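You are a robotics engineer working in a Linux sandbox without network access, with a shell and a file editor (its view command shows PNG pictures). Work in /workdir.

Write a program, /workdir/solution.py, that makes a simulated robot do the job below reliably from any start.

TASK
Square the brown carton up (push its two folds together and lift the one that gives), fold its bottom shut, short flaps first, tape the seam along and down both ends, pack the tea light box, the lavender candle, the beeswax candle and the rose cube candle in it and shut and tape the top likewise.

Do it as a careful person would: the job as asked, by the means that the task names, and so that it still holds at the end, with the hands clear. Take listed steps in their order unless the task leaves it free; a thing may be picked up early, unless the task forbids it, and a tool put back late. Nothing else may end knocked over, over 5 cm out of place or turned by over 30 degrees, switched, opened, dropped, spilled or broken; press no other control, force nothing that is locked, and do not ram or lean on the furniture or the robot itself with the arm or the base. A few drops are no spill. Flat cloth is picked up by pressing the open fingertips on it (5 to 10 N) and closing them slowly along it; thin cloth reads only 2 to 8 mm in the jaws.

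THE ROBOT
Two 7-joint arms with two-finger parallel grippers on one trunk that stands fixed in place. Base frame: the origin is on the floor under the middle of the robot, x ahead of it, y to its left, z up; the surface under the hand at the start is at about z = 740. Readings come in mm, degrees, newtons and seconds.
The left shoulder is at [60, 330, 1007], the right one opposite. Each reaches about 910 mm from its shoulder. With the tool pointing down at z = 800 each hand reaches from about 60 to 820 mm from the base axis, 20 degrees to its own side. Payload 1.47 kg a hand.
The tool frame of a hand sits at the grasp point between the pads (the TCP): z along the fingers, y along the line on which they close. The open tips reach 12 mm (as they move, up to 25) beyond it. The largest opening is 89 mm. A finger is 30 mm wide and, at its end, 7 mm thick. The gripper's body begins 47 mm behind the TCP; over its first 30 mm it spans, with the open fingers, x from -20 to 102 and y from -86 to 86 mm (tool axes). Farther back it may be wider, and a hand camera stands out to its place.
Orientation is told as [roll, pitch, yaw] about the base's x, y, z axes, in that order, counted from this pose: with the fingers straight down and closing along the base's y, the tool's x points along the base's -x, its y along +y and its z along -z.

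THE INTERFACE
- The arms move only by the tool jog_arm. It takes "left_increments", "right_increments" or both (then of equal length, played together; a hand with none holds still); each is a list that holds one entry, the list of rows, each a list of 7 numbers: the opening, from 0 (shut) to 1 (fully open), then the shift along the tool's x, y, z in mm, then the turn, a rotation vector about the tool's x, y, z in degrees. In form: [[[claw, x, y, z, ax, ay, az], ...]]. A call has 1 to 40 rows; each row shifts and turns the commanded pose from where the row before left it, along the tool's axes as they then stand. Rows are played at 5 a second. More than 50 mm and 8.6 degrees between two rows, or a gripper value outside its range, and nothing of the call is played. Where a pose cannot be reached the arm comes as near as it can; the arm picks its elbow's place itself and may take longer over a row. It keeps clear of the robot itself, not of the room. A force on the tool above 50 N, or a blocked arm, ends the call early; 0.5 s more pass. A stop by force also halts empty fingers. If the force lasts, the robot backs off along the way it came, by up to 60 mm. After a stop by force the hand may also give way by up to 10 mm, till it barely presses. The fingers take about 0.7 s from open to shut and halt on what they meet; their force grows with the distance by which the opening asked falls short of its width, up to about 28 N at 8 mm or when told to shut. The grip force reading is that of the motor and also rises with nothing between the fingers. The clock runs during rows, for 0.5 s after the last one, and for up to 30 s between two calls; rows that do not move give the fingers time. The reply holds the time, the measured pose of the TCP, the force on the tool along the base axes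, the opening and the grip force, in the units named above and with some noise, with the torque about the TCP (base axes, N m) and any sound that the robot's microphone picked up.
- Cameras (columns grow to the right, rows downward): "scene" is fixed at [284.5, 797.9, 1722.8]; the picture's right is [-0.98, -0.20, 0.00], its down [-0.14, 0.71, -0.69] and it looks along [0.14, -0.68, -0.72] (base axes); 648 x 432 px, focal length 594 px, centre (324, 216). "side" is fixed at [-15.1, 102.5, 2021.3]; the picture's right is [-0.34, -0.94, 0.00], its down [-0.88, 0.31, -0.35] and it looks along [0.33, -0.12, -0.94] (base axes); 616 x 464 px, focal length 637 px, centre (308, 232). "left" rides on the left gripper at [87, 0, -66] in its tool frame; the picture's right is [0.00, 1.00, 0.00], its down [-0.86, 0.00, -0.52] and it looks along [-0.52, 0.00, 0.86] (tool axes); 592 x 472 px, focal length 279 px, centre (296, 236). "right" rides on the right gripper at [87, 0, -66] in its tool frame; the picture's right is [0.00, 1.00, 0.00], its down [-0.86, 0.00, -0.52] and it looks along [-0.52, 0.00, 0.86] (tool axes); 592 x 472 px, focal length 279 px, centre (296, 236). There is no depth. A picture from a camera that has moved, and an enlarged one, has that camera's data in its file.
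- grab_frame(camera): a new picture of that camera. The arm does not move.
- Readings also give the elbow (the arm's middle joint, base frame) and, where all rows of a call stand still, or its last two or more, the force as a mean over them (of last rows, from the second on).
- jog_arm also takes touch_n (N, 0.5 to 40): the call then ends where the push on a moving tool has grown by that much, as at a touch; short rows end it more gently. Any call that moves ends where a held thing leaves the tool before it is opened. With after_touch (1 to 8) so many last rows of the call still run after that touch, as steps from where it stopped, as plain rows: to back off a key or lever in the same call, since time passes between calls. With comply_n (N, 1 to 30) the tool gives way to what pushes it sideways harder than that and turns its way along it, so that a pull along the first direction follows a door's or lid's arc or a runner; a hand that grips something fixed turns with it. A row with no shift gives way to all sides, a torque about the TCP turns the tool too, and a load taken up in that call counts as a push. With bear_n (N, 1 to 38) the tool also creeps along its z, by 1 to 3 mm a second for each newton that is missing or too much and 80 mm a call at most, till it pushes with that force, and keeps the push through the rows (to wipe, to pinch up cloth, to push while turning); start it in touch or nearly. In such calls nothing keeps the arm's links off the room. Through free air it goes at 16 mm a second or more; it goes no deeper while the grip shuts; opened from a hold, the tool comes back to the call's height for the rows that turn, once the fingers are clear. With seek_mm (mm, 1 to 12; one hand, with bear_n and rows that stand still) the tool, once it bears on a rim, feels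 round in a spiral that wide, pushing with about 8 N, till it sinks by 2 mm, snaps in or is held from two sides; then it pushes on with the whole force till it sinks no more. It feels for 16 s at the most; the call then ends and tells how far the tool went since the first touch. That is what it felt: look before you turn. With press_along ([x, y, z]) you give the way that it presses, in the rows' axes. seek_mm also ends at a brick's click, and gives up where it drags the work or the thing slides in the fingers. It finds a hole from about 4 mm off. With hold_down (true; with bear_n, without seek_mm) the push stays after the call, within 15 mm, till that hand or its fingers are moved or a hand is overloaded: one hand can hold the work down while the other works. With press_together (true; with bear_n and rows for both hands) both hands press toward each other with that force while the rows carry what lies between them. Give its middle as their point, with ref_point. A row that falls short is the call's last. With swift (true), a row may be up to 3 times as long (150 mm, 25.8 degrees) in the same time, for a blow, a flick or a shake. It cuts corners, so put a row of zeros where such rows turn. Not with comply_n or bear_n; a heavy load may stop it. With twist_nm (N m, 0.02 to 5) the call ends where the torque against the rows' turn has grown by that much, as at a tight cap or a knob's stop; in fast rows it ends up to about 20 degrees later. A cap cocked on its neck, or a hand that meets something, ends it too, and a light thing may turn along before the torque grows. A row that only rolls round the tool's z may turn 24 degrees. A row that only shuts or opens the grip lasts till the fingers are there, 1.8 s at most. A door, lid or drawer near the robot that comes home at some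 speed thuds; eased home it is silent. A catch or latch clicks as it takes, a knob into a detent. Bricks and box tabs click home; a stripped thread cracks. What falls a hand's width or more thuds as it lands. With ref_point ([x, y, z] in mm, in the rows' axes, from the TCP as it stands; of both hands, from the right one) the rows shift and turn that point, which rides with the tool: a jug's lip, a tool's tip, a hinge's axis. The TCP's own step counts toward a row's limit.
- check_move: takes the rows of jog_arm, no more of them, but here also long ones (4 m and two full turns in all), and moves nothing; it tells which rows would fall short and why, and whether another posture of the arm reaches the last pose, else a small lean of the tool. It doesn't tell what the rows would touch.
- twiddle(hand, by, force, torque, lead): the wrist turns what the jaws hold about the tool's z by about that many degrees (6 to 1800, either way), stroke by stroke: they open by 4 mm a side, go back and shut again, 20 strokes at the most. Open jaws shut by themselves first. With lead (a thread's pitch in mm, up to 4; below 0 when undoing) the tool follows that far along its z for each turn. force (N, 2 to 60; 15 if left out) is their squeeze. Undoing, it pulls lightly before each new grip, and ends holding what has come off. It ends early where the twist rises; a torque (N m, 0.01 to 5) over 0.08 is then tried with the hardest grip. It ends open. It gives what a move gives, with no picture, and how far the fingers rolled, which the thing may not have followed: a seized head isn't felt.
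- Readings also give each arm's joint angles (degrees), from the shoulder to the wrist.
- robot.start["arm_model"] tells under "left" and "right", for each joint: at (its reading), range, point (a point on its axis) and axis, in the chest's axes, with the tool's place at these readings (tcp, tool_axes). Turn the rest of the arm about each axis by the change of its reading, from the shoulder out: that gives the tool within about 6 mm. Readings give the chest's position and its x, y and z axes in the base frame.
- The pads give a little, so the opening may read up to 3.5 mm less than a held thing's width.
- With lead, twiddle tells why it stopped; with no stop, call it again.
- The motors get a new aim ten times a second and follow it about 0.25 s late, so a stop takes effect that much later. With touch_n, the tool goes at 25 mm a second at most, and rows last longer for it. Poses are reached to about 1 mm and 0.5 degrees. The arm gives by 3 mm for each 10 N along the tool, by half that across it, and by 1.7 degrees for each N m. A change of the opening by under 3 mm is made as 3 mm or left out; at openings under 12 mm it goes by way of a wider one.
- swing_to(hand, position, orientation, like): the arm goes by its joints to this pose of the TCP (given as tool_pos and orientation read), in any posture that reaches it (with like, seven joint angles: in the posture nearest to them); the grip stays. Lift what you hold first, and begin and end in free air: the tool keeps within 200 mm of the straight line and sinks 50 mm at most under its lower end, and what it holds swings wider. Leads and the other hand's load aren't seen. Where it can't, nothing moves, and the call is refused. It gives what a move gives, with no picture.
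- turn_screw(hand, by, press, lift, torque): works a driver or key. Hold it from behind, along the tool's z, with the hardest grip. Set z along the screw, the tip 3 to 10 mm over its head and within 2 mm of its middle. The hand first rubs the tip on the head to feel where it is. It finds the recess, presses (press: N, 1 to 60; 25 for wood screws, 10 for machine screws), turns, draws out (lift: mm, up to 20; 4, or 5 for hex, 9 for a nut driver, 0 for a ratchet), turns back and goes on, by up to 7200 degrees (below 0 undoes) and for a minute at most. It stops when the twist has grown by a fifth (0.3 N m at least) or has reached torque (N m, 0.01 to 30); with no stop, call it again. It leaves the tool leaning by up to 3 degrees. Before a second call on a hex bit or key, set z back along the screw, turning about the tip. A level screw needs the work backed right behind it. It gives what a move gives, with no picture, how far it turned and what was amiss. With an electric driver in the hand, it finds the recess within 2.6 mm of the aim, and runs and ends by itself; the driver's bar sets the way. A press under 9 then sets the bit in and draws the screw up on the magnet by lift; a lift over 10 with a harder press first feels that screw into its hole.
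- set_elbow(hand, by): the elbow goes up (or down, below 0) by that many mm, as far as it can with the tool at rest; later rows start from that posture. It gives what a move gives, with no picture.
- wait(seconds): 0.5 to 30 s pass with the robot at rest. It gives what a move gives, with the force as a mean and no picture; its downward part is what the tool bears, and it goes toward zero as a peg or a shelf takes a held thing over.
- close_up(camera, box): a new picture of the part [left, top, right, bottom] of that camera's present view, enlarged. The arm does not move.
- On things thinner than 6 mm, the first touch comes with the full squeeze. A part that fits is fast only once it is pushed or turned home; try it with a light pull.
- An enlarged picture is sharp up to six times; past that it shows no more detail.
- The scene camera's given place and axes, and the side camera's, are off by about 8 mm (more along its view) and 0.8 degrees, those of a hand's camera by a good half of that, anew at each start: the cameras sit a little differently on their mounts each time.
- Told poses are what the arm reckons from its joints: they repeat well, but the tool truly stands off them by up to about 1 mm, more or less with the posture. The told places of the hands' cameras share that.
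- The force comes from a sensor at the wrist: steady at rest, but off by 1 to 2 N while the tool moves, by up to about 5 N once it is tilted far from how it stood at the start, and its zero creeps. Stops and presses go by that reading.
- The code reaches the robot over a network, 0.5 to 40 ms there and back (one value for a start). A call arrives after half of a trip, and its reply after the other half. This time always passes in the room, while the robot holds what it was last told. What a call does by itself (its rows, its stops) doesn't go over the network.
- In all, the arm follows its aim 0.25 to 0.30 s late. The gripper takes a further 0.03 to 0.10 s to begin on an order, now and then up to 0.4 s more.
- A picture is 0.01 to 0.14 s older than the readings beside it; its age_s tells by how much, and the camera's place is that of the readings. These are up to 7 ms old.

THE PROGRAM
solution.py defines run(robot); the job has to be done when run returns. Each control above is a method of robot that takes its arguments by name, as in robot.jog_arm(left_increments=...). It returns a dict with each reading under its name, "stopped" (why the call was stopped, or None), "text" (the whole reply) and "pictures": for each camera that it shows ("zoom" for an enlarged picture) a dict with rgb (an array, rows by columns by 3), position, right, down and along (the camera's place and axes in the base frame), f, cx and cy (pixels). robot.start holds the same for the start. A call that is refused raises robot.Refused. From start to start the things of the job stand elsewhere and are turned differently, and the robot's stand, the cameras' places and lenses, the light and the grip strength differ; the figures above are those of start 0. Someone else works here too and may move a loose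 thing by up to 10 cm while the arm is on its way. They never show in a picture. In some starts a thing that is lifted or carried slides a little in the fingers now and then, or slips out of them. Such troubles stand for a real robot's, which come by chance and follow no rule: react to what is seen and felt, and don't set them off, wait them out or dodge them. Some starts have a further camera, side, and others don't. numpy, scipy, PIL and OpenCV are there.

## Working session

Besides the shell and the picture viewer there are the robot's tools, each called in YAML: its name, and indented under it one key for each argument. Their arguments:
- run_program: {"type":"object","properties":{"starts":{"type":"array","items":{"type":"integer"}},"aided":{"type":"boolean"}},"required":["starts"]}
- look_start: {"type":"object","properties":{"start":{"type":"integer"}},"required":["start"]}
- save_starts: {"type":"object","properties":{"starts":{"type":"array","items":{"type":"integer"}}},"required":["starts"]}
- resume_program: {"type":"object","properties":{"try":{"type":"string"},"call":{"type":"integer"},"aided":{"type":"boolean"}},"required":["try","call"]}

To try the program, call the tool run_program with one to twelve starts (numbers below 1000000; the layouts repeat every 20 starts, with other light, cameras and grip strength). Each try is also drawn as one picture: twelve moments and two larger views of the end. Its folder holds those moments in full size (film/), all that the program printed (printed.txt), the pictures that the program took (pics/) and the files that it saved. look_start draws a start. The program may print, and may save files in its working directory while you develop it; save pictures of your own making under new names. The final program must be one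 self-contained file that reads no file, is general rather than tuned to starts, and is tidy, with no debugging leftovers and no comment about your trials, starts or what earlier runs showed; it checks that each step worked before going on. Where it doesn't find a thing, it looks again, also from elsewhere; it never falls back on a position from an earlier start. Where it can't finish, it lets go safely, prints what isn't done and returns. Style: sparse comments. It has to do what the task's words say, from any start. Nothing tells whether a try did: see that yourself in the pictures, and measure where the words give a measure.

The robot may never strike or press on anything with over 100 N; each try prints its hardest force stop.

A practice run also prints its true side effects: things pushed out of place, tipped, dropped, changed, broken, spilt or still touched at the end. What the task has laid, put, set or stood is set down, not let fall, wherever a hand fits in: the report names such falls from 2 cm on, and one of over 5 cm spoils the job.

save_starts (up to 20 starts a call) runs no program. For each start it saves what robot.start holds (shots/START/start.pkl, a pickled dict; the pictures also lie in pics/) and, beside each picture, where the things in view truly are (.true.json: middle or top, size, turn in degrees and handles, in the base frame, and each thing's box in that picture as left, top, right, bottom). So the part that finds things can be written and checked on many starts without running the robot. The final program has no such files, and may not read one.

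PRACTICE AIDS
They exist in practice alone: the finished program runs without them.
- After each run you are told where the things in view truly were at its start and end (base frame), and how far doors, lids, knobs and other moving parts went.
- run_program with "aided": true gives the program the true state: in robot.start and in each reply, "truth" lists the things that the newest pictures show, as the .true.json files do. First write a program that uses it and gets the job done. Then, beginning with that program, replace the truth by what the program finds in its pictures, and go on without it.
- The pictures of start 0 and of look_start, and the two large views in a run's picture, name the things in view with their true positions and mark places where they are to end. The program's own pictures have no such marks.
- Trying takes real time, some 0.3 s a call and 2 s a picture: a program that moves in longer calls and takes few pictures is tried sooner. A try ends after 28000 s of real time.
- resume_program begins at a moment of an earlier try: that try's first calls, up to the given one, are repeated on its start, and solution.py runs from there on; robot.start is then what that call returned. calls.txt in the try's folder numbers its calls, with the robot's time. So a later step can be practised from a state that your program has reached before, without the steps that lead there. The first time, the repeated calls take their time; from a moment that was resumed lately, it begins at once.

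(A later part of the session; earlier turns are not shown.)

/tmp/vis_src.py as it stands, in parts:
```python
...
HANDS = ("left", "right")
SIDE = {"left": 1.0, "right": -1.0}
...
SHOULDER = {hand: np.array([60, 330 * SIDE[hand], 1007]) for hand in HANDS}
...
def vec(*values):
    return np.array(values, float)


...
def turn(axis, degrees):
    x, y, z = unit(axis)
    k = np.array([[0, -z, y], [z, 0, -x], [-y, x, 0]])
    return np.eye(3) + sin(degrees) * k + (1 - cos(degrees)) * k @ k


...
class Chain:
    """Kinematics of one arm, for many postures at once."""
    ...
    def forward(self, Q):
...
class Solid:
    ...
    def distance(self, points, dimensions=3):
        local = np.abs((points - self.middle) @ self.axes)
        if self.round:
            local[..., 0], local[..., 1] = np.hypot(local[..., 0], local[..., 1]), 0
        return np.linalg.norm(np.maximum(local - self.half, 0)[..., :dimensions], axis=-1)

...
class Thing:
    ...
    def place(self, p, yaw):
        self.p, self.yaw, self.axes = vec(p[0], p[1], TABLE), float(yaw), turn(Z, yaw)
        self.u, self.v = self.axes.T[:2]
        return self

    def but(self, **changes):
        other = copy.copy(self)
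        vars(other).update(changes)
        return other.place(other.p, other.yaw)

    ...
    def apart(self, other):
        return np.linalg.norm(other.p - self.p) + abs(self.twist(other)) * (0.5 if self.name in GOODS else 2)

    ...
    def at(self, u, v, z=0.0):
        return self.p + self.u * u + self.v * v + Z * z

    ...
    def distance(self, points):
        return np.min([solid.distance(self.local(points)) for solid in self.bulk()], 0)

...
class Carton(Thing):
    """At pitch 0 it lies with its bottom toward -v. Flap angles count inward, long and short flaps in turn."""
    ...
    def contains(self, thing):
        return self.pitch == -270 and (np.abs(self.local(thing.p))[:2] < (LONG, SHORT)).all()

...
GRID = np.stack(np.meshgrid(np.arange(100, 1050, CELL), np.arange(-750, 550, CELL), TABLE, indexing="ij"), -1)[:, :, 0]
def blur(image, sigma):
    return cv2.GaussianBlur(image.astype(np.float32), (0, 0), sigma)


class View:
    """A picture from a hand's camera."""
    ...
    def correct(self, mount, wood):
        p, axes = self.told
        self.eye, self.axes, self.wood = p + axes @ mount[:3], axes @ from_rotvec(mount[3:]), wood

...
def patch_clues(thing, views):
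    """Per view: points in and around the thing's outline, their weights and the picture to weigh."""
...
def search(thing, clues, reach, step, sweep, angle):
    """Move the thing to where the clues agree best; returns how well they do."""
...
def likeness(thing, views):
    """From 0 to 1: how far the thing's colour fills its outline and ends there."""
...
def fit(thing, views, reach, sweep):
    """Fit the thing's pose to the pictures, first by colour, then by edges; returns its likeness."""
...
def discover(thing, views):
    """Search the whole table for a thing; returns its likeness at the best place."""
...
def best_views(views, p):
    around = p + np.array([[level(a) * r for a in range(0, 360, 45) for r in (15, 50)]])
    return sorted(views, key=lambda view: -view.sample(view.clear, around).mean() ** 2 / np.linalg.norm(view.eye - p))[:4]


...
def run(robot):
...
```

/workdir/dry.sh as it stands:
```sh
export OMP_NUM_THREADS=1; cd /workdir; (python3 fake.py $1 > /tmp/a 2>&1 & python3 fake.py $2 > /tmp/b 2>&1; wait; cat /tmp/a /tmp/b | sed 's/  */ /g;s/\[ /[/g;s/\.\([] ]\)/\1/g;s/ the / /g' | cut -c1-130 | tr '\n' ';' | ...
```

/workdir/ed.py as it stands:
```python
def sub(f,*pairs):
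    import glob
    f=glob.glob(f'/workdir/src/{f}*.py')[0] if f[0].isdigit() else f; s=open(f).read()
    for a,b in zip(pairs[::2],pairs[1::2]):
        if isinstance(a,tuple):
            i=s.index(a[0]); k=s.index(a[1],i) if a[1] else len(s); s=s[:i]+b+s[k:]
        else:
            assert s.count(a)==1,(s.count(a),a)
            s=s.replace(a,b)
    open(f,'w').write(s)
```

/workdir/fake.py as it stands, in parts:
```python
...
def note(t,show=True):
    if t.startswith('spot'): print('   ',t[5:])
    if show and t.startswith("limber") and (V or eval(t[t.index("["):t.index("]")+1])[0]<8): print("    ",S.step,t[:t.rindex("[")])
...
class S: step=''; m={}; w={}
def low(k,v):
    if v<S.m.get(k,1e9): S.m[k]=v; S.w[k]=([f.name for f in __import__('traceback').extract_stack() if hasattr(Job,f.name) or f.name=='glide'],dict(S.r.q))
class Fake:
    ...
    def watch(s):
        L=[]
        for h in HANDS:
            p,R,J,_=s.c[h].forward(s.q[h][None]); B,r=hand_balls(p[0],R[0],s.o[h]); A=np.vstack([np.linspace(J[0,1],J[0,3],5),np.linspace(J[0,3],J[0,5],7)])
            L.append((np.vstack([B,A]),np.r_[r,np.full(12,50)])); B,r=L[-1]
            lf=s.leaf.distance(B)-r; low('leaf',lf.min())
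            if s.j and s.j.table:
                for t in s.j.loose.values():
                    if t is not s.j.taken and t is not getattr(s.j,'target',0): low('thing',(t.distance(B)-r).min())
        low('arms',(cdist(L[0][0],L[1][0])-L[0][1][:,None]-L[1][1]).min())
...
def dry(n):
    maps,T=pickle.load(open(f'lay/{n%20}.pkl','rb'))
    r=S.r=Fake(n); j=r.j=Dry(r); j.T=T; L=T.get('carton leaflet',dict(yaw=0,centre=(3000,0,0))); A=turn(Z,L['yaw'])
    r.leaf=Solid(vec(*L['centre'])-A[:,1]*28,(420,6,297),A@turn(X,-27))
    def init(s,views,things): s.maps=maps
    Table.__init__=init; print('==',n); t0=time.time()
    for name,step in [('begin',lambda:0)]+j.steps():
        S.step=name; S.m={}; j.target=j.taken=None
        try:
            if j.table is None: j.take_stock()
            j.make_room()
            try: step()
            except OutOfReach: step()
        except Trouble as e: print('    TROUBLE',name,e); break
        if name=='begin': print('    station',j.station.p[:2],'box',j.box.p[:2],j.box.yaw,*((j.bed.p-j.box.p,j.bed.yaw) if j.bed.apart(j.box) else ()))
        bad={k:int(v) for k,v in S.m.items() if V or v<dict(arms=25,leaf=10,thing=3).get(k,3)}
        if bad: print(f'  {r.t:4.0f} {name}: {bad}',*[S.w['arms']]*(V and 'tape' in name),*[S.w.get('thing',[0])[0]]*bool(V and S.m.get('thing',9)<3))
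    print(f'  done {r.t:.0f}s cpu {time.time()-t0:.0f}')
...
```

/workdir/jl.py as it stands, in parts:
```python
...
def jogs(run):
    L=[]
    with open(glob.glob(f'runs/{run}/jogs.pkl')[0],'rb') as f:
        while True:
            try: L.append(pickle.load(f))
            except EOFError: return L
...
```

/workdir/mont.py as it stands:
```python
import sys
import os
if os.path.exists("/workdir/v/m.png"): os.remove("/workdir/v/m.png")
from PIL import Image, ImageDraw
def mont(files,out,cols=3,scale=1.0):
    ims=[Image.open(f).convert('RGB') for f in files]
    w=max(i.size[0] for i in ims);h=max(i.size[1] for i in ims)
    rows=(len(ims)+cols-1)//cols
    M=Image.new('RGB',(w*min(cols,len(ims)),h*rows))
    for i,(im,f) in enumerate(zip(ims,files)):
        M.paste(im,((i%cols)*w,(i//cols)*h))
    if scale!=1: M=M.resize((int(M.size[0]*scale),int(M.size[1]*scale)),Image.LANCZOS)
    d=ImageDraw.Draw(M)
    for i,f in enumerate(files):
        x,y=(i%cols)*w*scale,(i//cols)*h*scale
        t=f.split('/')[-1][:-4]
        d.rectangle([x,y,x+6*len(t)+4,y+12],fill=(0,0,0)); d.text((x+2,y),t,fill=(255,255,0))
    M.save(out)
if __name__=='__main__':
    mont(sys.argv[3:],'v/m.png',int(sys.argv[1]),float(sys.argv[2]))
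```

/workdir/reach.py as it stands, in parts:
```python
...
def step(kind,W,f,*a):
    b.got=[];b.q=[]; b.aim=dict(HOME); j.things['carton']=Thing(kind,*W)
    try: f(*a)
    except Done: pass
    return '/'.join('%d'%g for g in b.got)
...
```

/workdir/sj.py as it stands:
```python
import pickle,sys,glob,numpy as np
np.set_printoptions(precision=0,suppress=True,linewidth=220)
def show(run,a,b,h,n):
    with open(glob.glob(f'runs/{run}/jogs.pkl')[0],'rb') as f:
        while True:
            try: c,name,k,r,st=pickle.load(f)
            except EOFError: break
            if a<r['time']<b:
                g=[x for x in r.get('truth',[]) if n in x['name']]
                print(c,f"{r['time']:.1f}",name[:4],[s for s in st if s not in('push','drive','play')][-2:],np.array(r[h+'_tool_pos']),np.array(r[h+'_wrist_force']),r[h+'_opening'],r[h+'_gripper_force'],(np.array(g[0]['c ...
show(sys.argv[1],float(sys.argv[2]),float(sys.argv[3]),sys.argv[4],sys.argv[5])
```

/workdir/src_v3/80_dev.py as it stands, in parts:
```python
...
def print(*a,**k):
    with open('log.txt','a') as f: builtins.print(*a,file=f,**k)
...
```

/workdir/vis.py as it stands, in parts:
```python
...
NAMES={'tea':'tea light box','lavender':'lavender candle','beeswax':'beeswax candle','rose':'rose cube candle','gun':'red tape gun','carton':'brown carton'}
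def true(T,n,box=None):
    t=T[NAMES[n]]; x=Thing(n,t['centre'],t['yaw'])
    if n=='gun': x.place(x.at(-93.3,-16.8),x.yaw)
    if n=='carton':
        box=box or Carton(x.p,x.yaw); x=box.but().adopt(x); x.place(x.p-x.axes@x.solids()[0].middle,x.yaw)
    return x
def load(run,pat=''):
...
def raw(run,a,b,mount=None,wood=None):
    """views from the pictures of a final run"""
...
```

View /workdir/v/m.png

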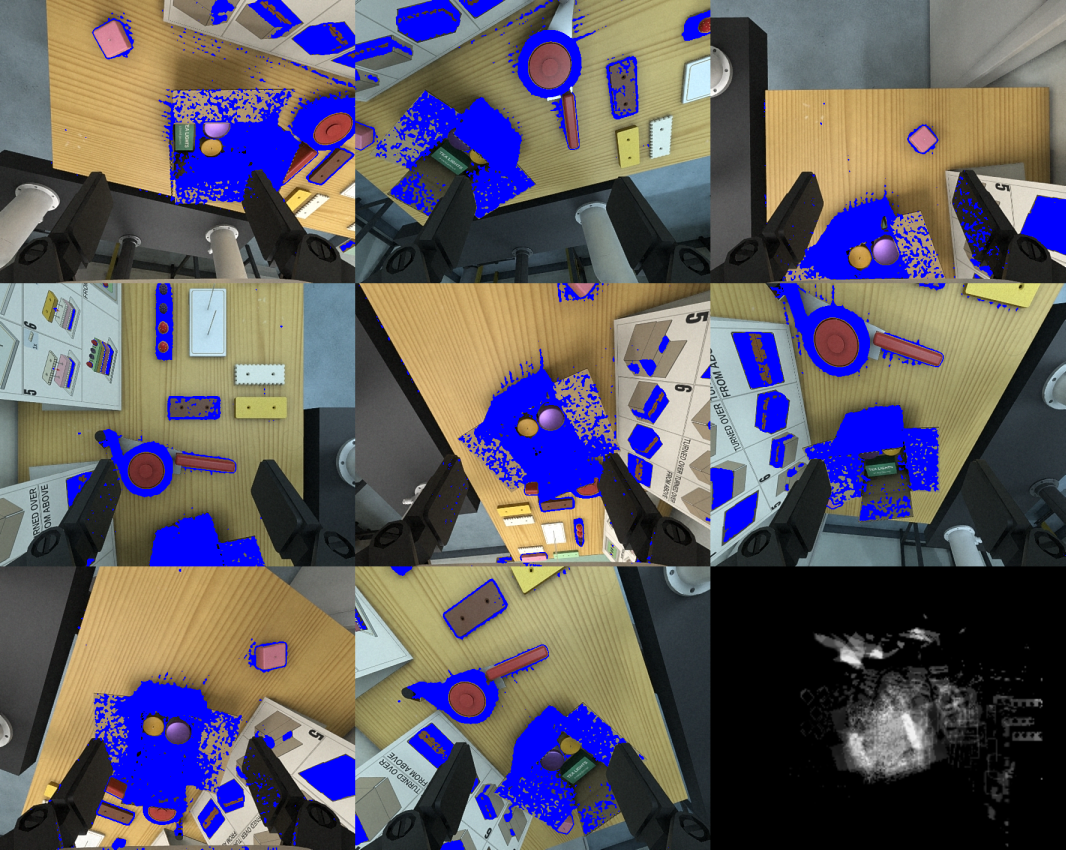

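```bash
cd /workdir && cat > t2.py <<'EOF'
from vis import *
from multiprocessing import Pool
VAR=[(0.038,0,1.0),(0.038,0.1,1.0),(0.038,0.2,1.0),(0.042,0.2,1.0),(0.038,0.1,2.0),(0.032,0,2.0)]
old=View.mask
def work(run):
    V=load(run,'scan|inspect'); out=[]
    for key,g in itertools.groupby(V,lambda v:('scan',v.name.split('_',1)[1][:6]) if 'scan' in v.name else ('insp',v.d['t'])):
        g=list(g)[:8]; box=g[-1].box
        if 'brown carton' not in g[-1].T or ('square' in g[0].name and box.shear>10): continue
        if key[0]=='insp' and not (box.pitch==-270 and min(box.top)<0 or box.shear<10): continue
        t=true(g[-1].T,'carton',box)
        if not g[0].wood.any():
            ref={v.hand:v.d for v in V[-2:]}
            for v in g: v.correct(ref[v.hand]['mount'],ref[v.hand]['wood'])
            t=true(g[-1].T,'carton')
        near=best_views(g,t.p); r=[]
        for a,k,s in VAR:
            def mask(self,colour):
                red,yellow=np.moveaxis(blur(self.tone[...,:2],s)-self.wood,2,0)
                return (red-k*np.minimum(yellow,0)>a)&(red<.2)&(yellow>-.36)
            View.mask=mask; r.append(likeness(t,near))
        out.append(((key[0],'flat' if box.shear<10 else 'open' if min(box.top)<0 else 'box'),run,r))
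    return out
runs=[r for r in sorted(os.listdir('runs')) if r.startswith(('055','056','057','058','061'))]
with Pool(2) as P: R=sum(P.map(work,runs),[])
np.set_printoptions(precision=2)
for k in sorted({r[0] for r in R}):
    A=np.array([r[2] for r in R if r[0]==k]); N=[r[1] for r in R if r[0]==k]
    print(k,len(A),'min',A.min(0),N[A[:,0].argmin()],'p10',np.percentile(A,10,axis=0),'med',np.median(A,0))
st=pickle.load(open('runs/061_start1017/state10.pkl','rb'))
V=raw('060_start1017',624,634,st['mount'],st['wood']); box=Carton((0,0),0).but(**st['box']).place((464,-95),-71)
for a,k,s in VAR:
    def mask(self,colour):
        red,yellow=np.moveaxis(blur(self.tone[...,:2],s)-self.wood,2,0)
        return (red-k*np.minimum(yellow,0)>a)&(red<.2)&(yellow>-.36)
    View.mask=mask; print(round(likeness(box,best_views(V,box.p)),2),end=' ')
EOF
python3 t2.py; echo; python3 sj.py 061_start1018 300 320 left "n carton" | sed 's/((.*) //' ; grep -n "####" runs/061_start1018/log.txt | head -4
```

```text
('insp', 'flat') 53 min [0.76 0.72 0.68 0.71 0.72 0.71] 057_start62 p10 [0.82 0.78 0.72 0.76 0.78 0.78] med [0.86 0.82 0.78 0.81 0.82 0.82]
('insp', 'open') 146 min [0.62 0.68 0.66 0.68 0.67 0.63] 057_start70 p10 [0.68 0.7  0.68 0.71 0.69 0.66] med [0.72 0.74 0.72 0.74 0.73 0.7 ]
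('scan', 'box') 7 min [0.64 0.58 0.51 0.57 0.57 0.56] 055_start53 p10 [0.68 0.61 0.52 0.58 0.59 0.58] med [0.72 0.67 0.6  0.64 0.64 0.64]
('scan', 'flat') 44 min [0.73 0.64 0.54 0.59 0.63 0.67] 061_start1017 p10 [0.76 0.67 0.57 0.62 0.66 0.68] med [0.79 0.72 0.65 0.69 0.71 0.72]
('scan', 'open') 13 min [0.46 0.5  0.41 0.46 0.48 0.45] 058_start63 p10 [0.51 0.57 0.5  0.55 0.55 0.49] med [0.6  0.65 0.6  0.64 0.65 0.63]
0.47 0.53 0.47 0.51 0.51 0.49 
160 300.1 jog_ ['convey', 'grasp'] [440.  15. 777.] [-0. -1.  1.] 49.2 18.4 (array([ 466., -143.,  742.]), -70.0, 0)  
161 302.1 jog_ ['convey', 'grasp'] [440.  15. 848.] [-0. -0. -0.] 49.2 18.3 (array([ 466., -143.,  742.]), -70.0, 0)  
162 307.6 jog_ ['shift_good', 'convey'] [ 234. -187.  867.] [-0. -1. -0.] 49.2 18.6 (array([ 466., -143.,  742.]), -70.0, 0)  
163 308.9 jog_ ['shift_good', 'convey'] [ 234. -185.  812.] [-1. -1. -0.] 49.2 18.2 (array([ 466., -143.,  742.]), -70.0, 0)  
164 309.9 wait ['convey', 'touch_down'] [ 234. -186.  812.] [-1. -1. -0.] 49.2 18.6 (array([ 466., -143.,  742.]), -70.0, 0)  
165 312.8 jog_ ['convey', 'touch_down'] [ 233. -187.  777.] [-0. -0.  0.] 49.2 18.4 (array([ 466., -143.,  742.]), -70.0, 0) 12 (left hand): the force on the tool changed 
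166 313.8 wait ['convey', 'touch_down'] [ 233. -187.  777.] [-0. -0.  0.] 49.2 18.6 (array([ 466., -143.,  742.]), -70.0, 0)  
167 314.5 jog_ ['convey', 'release'] [ 233. -186.  777.] [-1. -1.  0.] 49.2 19.0 (array([ 466., -143.,  742.]), -70.0, 0)  
168 316.5 jog_ ['convey', 'release'] [ 232. -185.  782.] [-1. -0. -0.] 59.6 0.0 (array([ 466., -143.,  742.]), -70.0, 0) 7 (left hand): the arm was blocked (arm near  
169 317.5 wait ['convey', 'release'] [ 232. -185.  782.] [-1. -0. -0.] 59.2 0.0 (array([ 466., -143.,  742.]), -70.0, 0)  
170 319.4 jog_ ['take_stock', 'retire'] [ 232. -185.  782.] [-1. -0. -0.] 59.2 0.0 (array([ 466., -143.,  742.]), -70.0, 0)  
4:  38 #### 0 square the carton up (call 18, real 45)
25: 208 #### 1 turn its bottom up (call 109, real 204)
49: 386 #### 2 fold the bottom's short flaps (call 205, real 338)
54: 434 #### 3 fold the bottom's long flaps (call 222, real 382)
```

```bash
cd /workdir && cat > t2.py <<'EOF'
from vis import *
s=pickle.load(open('shots/0/start.pkl','rb')); C={h:Chain(s['arm_model'][h],np.array(s['chest position'])) for h in HANDS}
np.set_printoptions(precision=0)
rows=[]
for fn in sorted(glob.glob('runs/05[5-8]*/jogs.pkl')+glob.glob('runs/061*/jogs.pkl')):
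    J=[]
    with open(fn,'rb') as f:
        while True:
            try: J.append(pickle.load(f))
            except EOFError: break
    for h in HANDS:
        Q=np.array([r[h+'_joint angles'] for _,_,_,r,_ in J]); p,R,P,_=C[h].forward(Q)
        for i,(c,_,_,r,st) in enumerate(J):
            if 'blocked' in (r['stopped'] or '') and h+' hand' in r['stopped']: print('BLOCK',fn[5:18],h,r['stopped'][30:90],p[i],Q[i],P[i,[1,3,4,5,6]].tolist() and P[i,[3,5,6]].ravel())
        k=P[:,5,0].argmin(); rows.append((P[k,5,0],fn[5:18],h,P[k,5],P[k,3],p[k],[x for x in J[k][4] if x not in('push','drive','play','attempt')][:3]))
for r in sorted(rows,key=lambda r:r[0])[:12]: print(*r[1:])
EOF
python3 t2.py
```

```text
BLOCK 061_start1018 left the arm was blocked (arm near the robot's body); the command [ 232. -185.  782.] [-48. -40. 128. 129.  30.   9.  33.] [ -53.  142. 1208.   98.  -60.  964.  167. -148.  912.]
061_start1018 left [ 66.  25. 989.] [-152.  219. 1184.] [206. -23. 778.] ['pack', 'convey', 'grasp']
057_start78/j left [ 68.  25. 990.] [-150.  218. 1186.] [207. -22. 777.] ['pack', 'convey', 'grasp']
056_start43/j left [  95.   71. 1082.] [-205.  251. 1116.] [235.  82. 866.] ['pack', 'convey', 'grasp']
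058_start63/j left [  95.   70. 1085.] [-205.  249. 1116.] [235.  80. 869.] ['pack', 'convey', 'grasp']
058_start73/j right [  97. -343. 1389.] [-183. -319. 1178.] [ 337. -407. 1320.] ['tape']
061_start1017 right [  97. -349. 1388.] [-183. -324. 1178.] [ 339. -410. 1320.] ['tape']
057_start63/j left [ 99.  67. 993.] [-193.  218. 1117.] [241.  81. 777.] ['pack', 'convey', 'grasp']
057_start57/j right [ 101. -352. 1388.] [-181. -323. 1181.] [ 342. -416. 1320.] ['tape']
056_start46/j left [ 106.   74. 1036.] [-178.  239. 1161.] [244.  80. 817.] ['pack', 'convey', 'grasp']
055_start53/j right [ 106. -337. 1411.] [-171. -323. 1195.] [ 355. -376. 1353.] ['tape']
058_start64/j right [ 109. -336. 1412.] [-169. -326. 1197.] [ 355. -376. 1346.] ['tape']
058_start66/j left [109.  73. 995.] [-151.  216. 1183.] [247.  78. 777.] ['pack', 'convey', 'grasp']
```

```bash
cd /workdir && cat > t.py <<'EOF'
from ed import sub
sub('25',('    found = [(0.0, thing.p, thing.yaw)]','def best_views'),'''    tries = [thing.but()]
    for peak in sorted(map(tuple, peaks), key=lambda peak: -heat[peak])[:4]:
        near, reach = best_views(views, GRID[peak]), 48 if thing.name == "carton" else 24
        starts = [thing.but(p=GRID[peak] - turn(Z, yaw) @ core.middle, yaw=yaw)
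                  for yaw in np.arange(-165, -165 + max(thing.period, 1), 30)]
        tries += sorted(starts, key=lambda start: -search(start, patch_clues(start, near), reach, 8, 12, 6))[:2]
    scores = [fit(found, best_views(views, found.at(*core.middle[:2])), 24, 12) for found in tries]
    found = tries[np.argmax(scores)]
    thing.place(found.p, found.yaw)
    return max(scores)


''')
sub('30',('        strain = np.min([np.max(','        berth, options'),'''
        def effort(hand, alone):
            inward = np.degrees(np.arctan2(*((places - SHOULDER[hand])[:, 1::-1] * (-SIDE[hand], 1)).T))
            here = np.maximum(np.abs(reach(hand, places) - 490), 8 * (inward - 40))
            return np.maximum(here, reach(hand, thing.p) * alone - 530)

        strain = np.min([np.max([effort(hand, len(team) == 1) for hand in team], 0) for team in teams], 0)
''')
sub('30','''            inward = np.degrees(np.arctan2(*((places - SHOULDER[hand])[:, 1::-1] * (-SIDE[hand], 1)).T))
''','''            x, y, _ = (places - SHOULDER[hand]).T
            inward = np.degrees(np.arctan2(-y * SIDE[hand], x))
''')
EOF
python3 t.py; cat > t2.py <<'EOF'
from vis import *
from multiprocessing import Pool
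def work(run):
    V=load(run,'scan'); out=[]; ref={v.hand:v.d for v in load(run,'square_inspect')}
    groups=[]
    for v in V:
        if not groups or v.d['t']-groups[-1][-1].d['t']>9 or len(groups[-1])==8: groups.append([])
        groups[-1].append(v)
    for g in groups:
        if len(g)<8 or abs(g[0].d['poses'][0][0][0]-540)>8: continue
        first=not g[0].wood.any()
        for v in g: v.correct(ref[v.hand]['mount'],ref[v.hand]['wood'])
        box=true(g[-1].T,'carton',None if first else g[-1].box)
        for n in NAMES:
            if NAMES[n] not in g[-1].T: continue
            t=box if n=='carton' else true(g[-1].T,n)
            inside=n!='carton' and box.contains(t)
            if inside and min(box.top)>0: continue
            x=t.but(p=vec(700,400,0),yaw=10); t0=time.process_time(); s=discover(x,g)
            out.append((n+(' in' if inside else '')+(' open' if n=='carton' and min(box.top)<0 else ''),run[:3]+run[9:],round(float(s),2),int(x.apart(t)),time.process_time()-t0))
    return out
runs=[r for r in sorted(os.listdir('runs')) if r.startswith(('055','056','057','058','061'))]
with Pool(2) as P: R=sum(P.map(work,runs),[])
for k in sorted({r[0] for r in R}):
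    A=sorted((r[2],r[3],r[1]) for r in R if r[0]==k); print(k,len(A),A[:4],'wrong',[a for a in A if a[1]>12][:8],f'{np.mean([r[4] for r in R if r[0]==k]):.1f}s')
st=pickle.load(open('runs/061_start1017/state10.pkl','rb'))
for a,b in((624,634),(592,603),(562,572)):
    x=Carton((0,0),0).but(**st['box']).place((700,400),10); print(round(discover(x,raw('060_start1017',a,b,st['mount'],st['wood'])),2),x.p[:2],x.yaw)
EOF
python3 t2.py; head -c 600 runs/060_start1012/calls.txt; ls runs/060_start1012/pics | grep png | sed 's/.png//;s/_left/l/;s/_right/r/' | tr '\n' ' '
```

```text
1 1.1 s jog_arm
2 4.9 s swing_to
3 5.9 s wait
4 9.4 s swing_to
5 10.4 s wait
6 13.4 s jog_arm
7 13.4 s grab_frame
8 13.5 s grab_frame
9 17.6 s jog_arm
10 17.6 s grab_frame
11 17.6 s grab_frame
12 20.2 s jog_arm
13 20.3 s grab_frame
14 20.3 s grab_frame
15 23.1 s jog_arm
16 23.2 s grab_frame
17 23.3 s grab_frame
18 41.9 s jog_arm
19 43.1 s swing_to
20 44.1 s wait
21 48.5 s jog_arm
22 48.5 s grab_frame
23 49.9 s jog_arm
24 51.0 s wait
25 53.3 s jog_arm
26 55.1 s jog_arm
27 57.1 s jog_arm
28 59.0 s jog_arm
29 60.4 s jog_arm
30 61.4 s wait
31 63.6 s jog_arm
32 64.6 s wait
33 65.7 s jog_arm
34 66.8000l 000r 000_scene 000_side 009l 010r 012l 013r 016l 017r 019l 020r 027l 047l 053l 054r 106l 107r 113l 129l 133l 134r 145l 146r 149l 150r 152l 153r 155l 156r 162l 163r 177l 178r 183l 184r 198l 199r 205l 206r 216l 217r 223l 224r 234l 235r 240r 256r 258l 268r 292r 321r 330l 331r 338l 339r 352l 353r 359l 360r 372l 373r 379l 380r 391l 392r 398l 414l 415r 417l 418r 420l 421r 423l 424r 430l 438l 446l 452l 459l 468l 474l 481l 490l 496r 503r 512r 517l 518r 527l 528r 534l 535r 545l 546r 554r 569r 571l 580r 607r 638r 646l 647r multiprocessing.pool.RemoteTraceback: 
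"""
Traceback (most recent call last):
  File "/workdir/t2.py", line 12, in work
    for v in g: v.correct(ref[v.hand]['mount'],ref[v.hand]['wood'])
                          ~~~^^^^^^^^
KeyError: 'left'
"""

The above exception was the direct cause of the following exception:

Traceback (most recent call last):
  File "/workdir/t2.py", line 23, in <module>
    with Pool(2) as P: R=sum(P.map(work,runs),[])
                             ~~~~~^^^^^^^^^^^
KeyError: 'left'
```

```bash
cd /workdir && sed -i "s/    groups=\[\]/    groups=[]\n    if len(ref)<2: return []/" t2.py && python3 t2.py; python3 mont.py 3 0.6 runs/060_start1012/pics/{106_left,107_right,113_left,129_left,133_left,134_right}.png
```

```text
beeswax 76 [(0.41, 0, '05778'), (0.41, 1, '0611018'), (0.57, 1, '0611017'), (0.57, 2, '05555')] wrong [] 0.3s
beeswax in 3 [(0.37, 1, '05776'), (0.39, 4, '05776'), (0.42, 6, '05763')] wrong [] 0.4s
carton 52 [(0.65, 0, '05553'), (0.73, 1, '05671'), (0.73, 2, '0611017'), (0.74, 0, '05654')] wrong [] 1.5s
carton open 30 [(0.48, 2, '05863'), (0.49, 1, '05773'), (0.49, 1, '05773'), (0.5, 1, '05773')] wrong [] 1.4s
gun 80 [(0.66, 1, '05763'), (0.66, 2, '05863'), (0.68, 1, '05763'), (0.69, 2, '05646')] wrong [] 1.8s
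lavender 64 [(0.57, 0, '05553'), (0.57, 1, '05553'), (0.59, 0, '05773'), (0.59, 0, '05778')] wrong [] 0.3s
lavender in 15 [(0.37, 3, '05647'), (0.39, 2, '05863'), (0.41, 2, '05865'), (0.43, 1, '05763')] wrong [] 0.3s
rose 74 [(0.64, 0, '0611018'), (0.65, 1, '05763'), (0.65, 1, '05763'), (0.65, 1, '05776')] wrong [] 0.7s
rose in 5 [(0.27, 4, '05647'), (0.29, 10, '05671'), (0.3, 269, '05643'), (0.31, 338, '05659')] wrong [(0.3, 269, '05643'), (0.31, 338, '05659'), (0.32, 338, '05659')] 1.0s
tea 54 [(0.84, 1, '05647'), (0.84, 1, '05647'), (0.84, 1, '05767'), (0.85, 0, '05775')] wrong [] 0.8s
tea in 25 [(0.17, 36, '05555'), (0.18, 5, '05876'), (0.18, 22, '05865'), (0.18, 36, '05555')] wrong [(0.17, 36, '05555'), (0.18, 22, '05865'), (0.18, 36, '05555'), (0.25, 565, '05763'), (0.25, 569, '05763'), (0.25, 705, '05643'), (0.29, 662, '05773'), (0.29, 663, '05773')] 1.2s
0.47 [464.8 -95.1] -70.5
0.48 [464.8 -95.4] -70.25
0.49 [464.5 -95.6] -70.25
```

View /workdir/v/m.png

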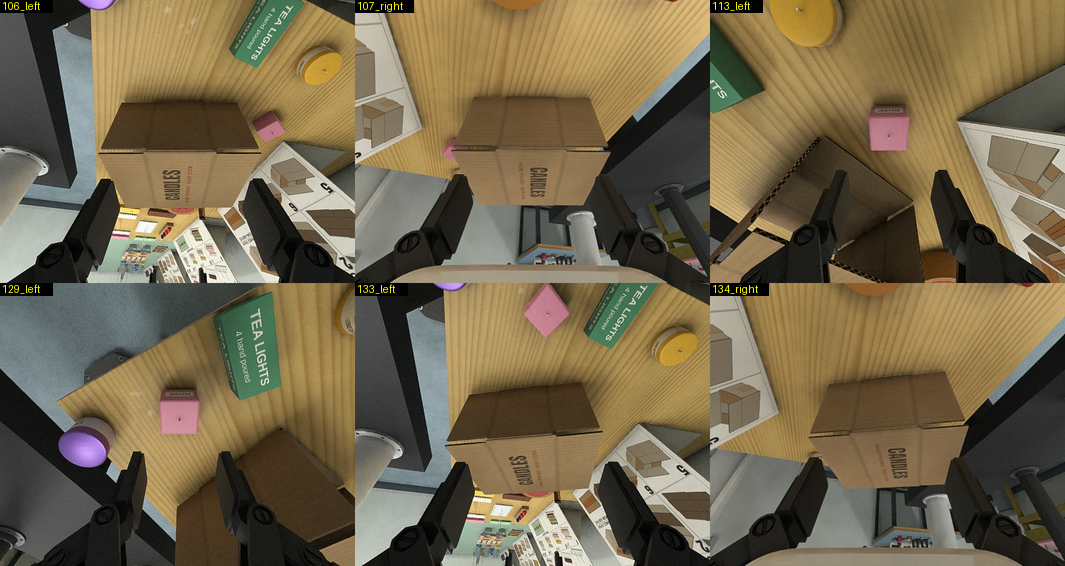

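```bash
cd /workdir && python3 - <<'EOF'
from ed import sub
sub('fake.py','''    if t.startswith('spot')''','''    if t.startswith('limber') and sys._getframe(2).f_code.co_name=='convey' and int(t.split()[4])<18: print('    ROOM',S.step[:9],sys._getframe(2).f_locals['good'].name,int(t.split()[4])//3)
    if t.startswith('spot')''',
'''            if s.j and s.j.table:
''','''            if s.j and s.j.table:
                if 'grasp' in [f.name for f in __import__('traceback').extract_stack()]: low('box',(s.j.box.distance(B)-r).min())
''','thing=3)','thing=3,box=12)')
EOF
sh dry.sh "0 1 2 3 4 5 6 7 8 9" "10 11 12 13 14 15 16 17 18 19" | sed 's/station[^;]*;//;s/done[^;]*;//'
```

```text
== 0; gun [339 -368] -> [410 -390] 0 37; lavender [266 120] -> [580 180] 0 182;  rose [551 45] -> [610 90] 0 170; 
== 1; gun [332 -481] -> [350 -520] 0 39;  rose [517 -103] -> [630 60] 0 102; ROOM turn its rose 5; beeswax [540 35] -> [520 90] 0 29; 310 turn its bottom up: {'box': -15}; 
== 2;  648 pack beeswax: {'box': -13}; 
== 3; gun [353 -408] -> [400 -430] 0 26; tea [454 71] -> [450 130] 0 45; rose [561 22] -> [360 70] 0 103;  108 begin: {'box': -3}; square carton up limber right [6] 0 0 ; 
== 4; lavender [429 107] -> [400 120] 0 16;  
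== 5; tea [487 -12] -> [670 40] 0 356; ROOM begin tea 3;  53 begin: {'thing': 2}; beeswax [594 -8] -> [640 -460] 0 244; lavender [374 1] -> [340 50] 0 75; ROOM pack tea 2; 665 pack tea: {'thing': 2}; 
== 6; gun [311 -492] -> [360 -510] 0 28; lavender [270 39] -> [320 90] 0 51;  rose [506 -78] -> [640 90] 0 113; 598 turn it upright: {'thing': -7}; 
== 7;  pack tea limber left [6] 0 18 ; beeswax [763 72] -> [510 110] 0 128; 
== 8; rose [458 12] -> [450 70] 0 29;  139 square carton up: {'left': -50}; tea [599 -99] -> [660 80] 0 213; ROOM turn its tea 5; 237 turn its bottom up: {'box': 5}; 
== 9; tea [446 109] -> [560 120] 0 64; lavender [632 -34] -> [460 130] 0 131;  
== 10; gun [387 -455] -> [380 -470] 0 36; beeswax [553 54] -> [520 120] 0 37;  
== 11; gun [430 -483] -> [490 -500] 0 31; tea [550 0] -> [600 10] 0 385;  tea [600 10] -> [490 -410] 0 274; 587 turn it upright: {'thing': -7}; 
== 12; tea [394 127] -> [480 140] 0 130;  rose [610 -4] -> [390 110] 0 128; 
== 13; gun [355 -303] -> [420 -340] 0 37;  
== 14; gun [333 -473] -> [370 -500] 0 23;  tea [550 -125] -> [590 80] 0 122; ROOM turn its tea 5; rose [550 -20] -> [400 30] 0 108; 276 turn its bottom up: {'leaf': 9, 'box': 5}; 
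== 15; gun [339 -506] -> [360 -520] 0 13; tea [425 33] -> [410 90] 0 73;  rose [598 -143] -> [590 -390] 0 135; beeswax [532 42] -> [600 100] 0 85; lavender [314 24] -> [300 70] 0 24; 357 turn its bottom up: {'box': 3}; 
== 16;  tea [499 59] -> [510 140] 0 41; 656 pack lavender: {'box': 11}; beeswax [715 -6] -> [490 120] 0 150; 726 pack beeswax: {'box': 8}; 764 pack rose: {'box': 9}; 
== 17; gun [293 -302] -> [440 -340] 0 134; lavender [260 151] -> [410 230] 0 87;  86 begin: {'box': 7}; tea [573 -32] -> [660 210] 0 129; 279 turn its bottom up: {'leaf': 6}; 
== 18; gun [340 -512] -> [370 -550] 0 24; tea [323 -23] -> [290 20] 0 63;  rose [542 -35] -> [560 -370] 0 177; beeswax [447 11] -> [370 60] 0 116; 
== 19; gun [350 -394] -> [410 -390] 0 30; lavender [340 121] -> [380 180] 0 37; beeswax [451 120] -> [480 120] 0 14;  rose [538 -102] -> [620 70] 0 189; 304 turn its bottom up: {'box': 5}; 810 pack rose: {'box': 8}; 
```

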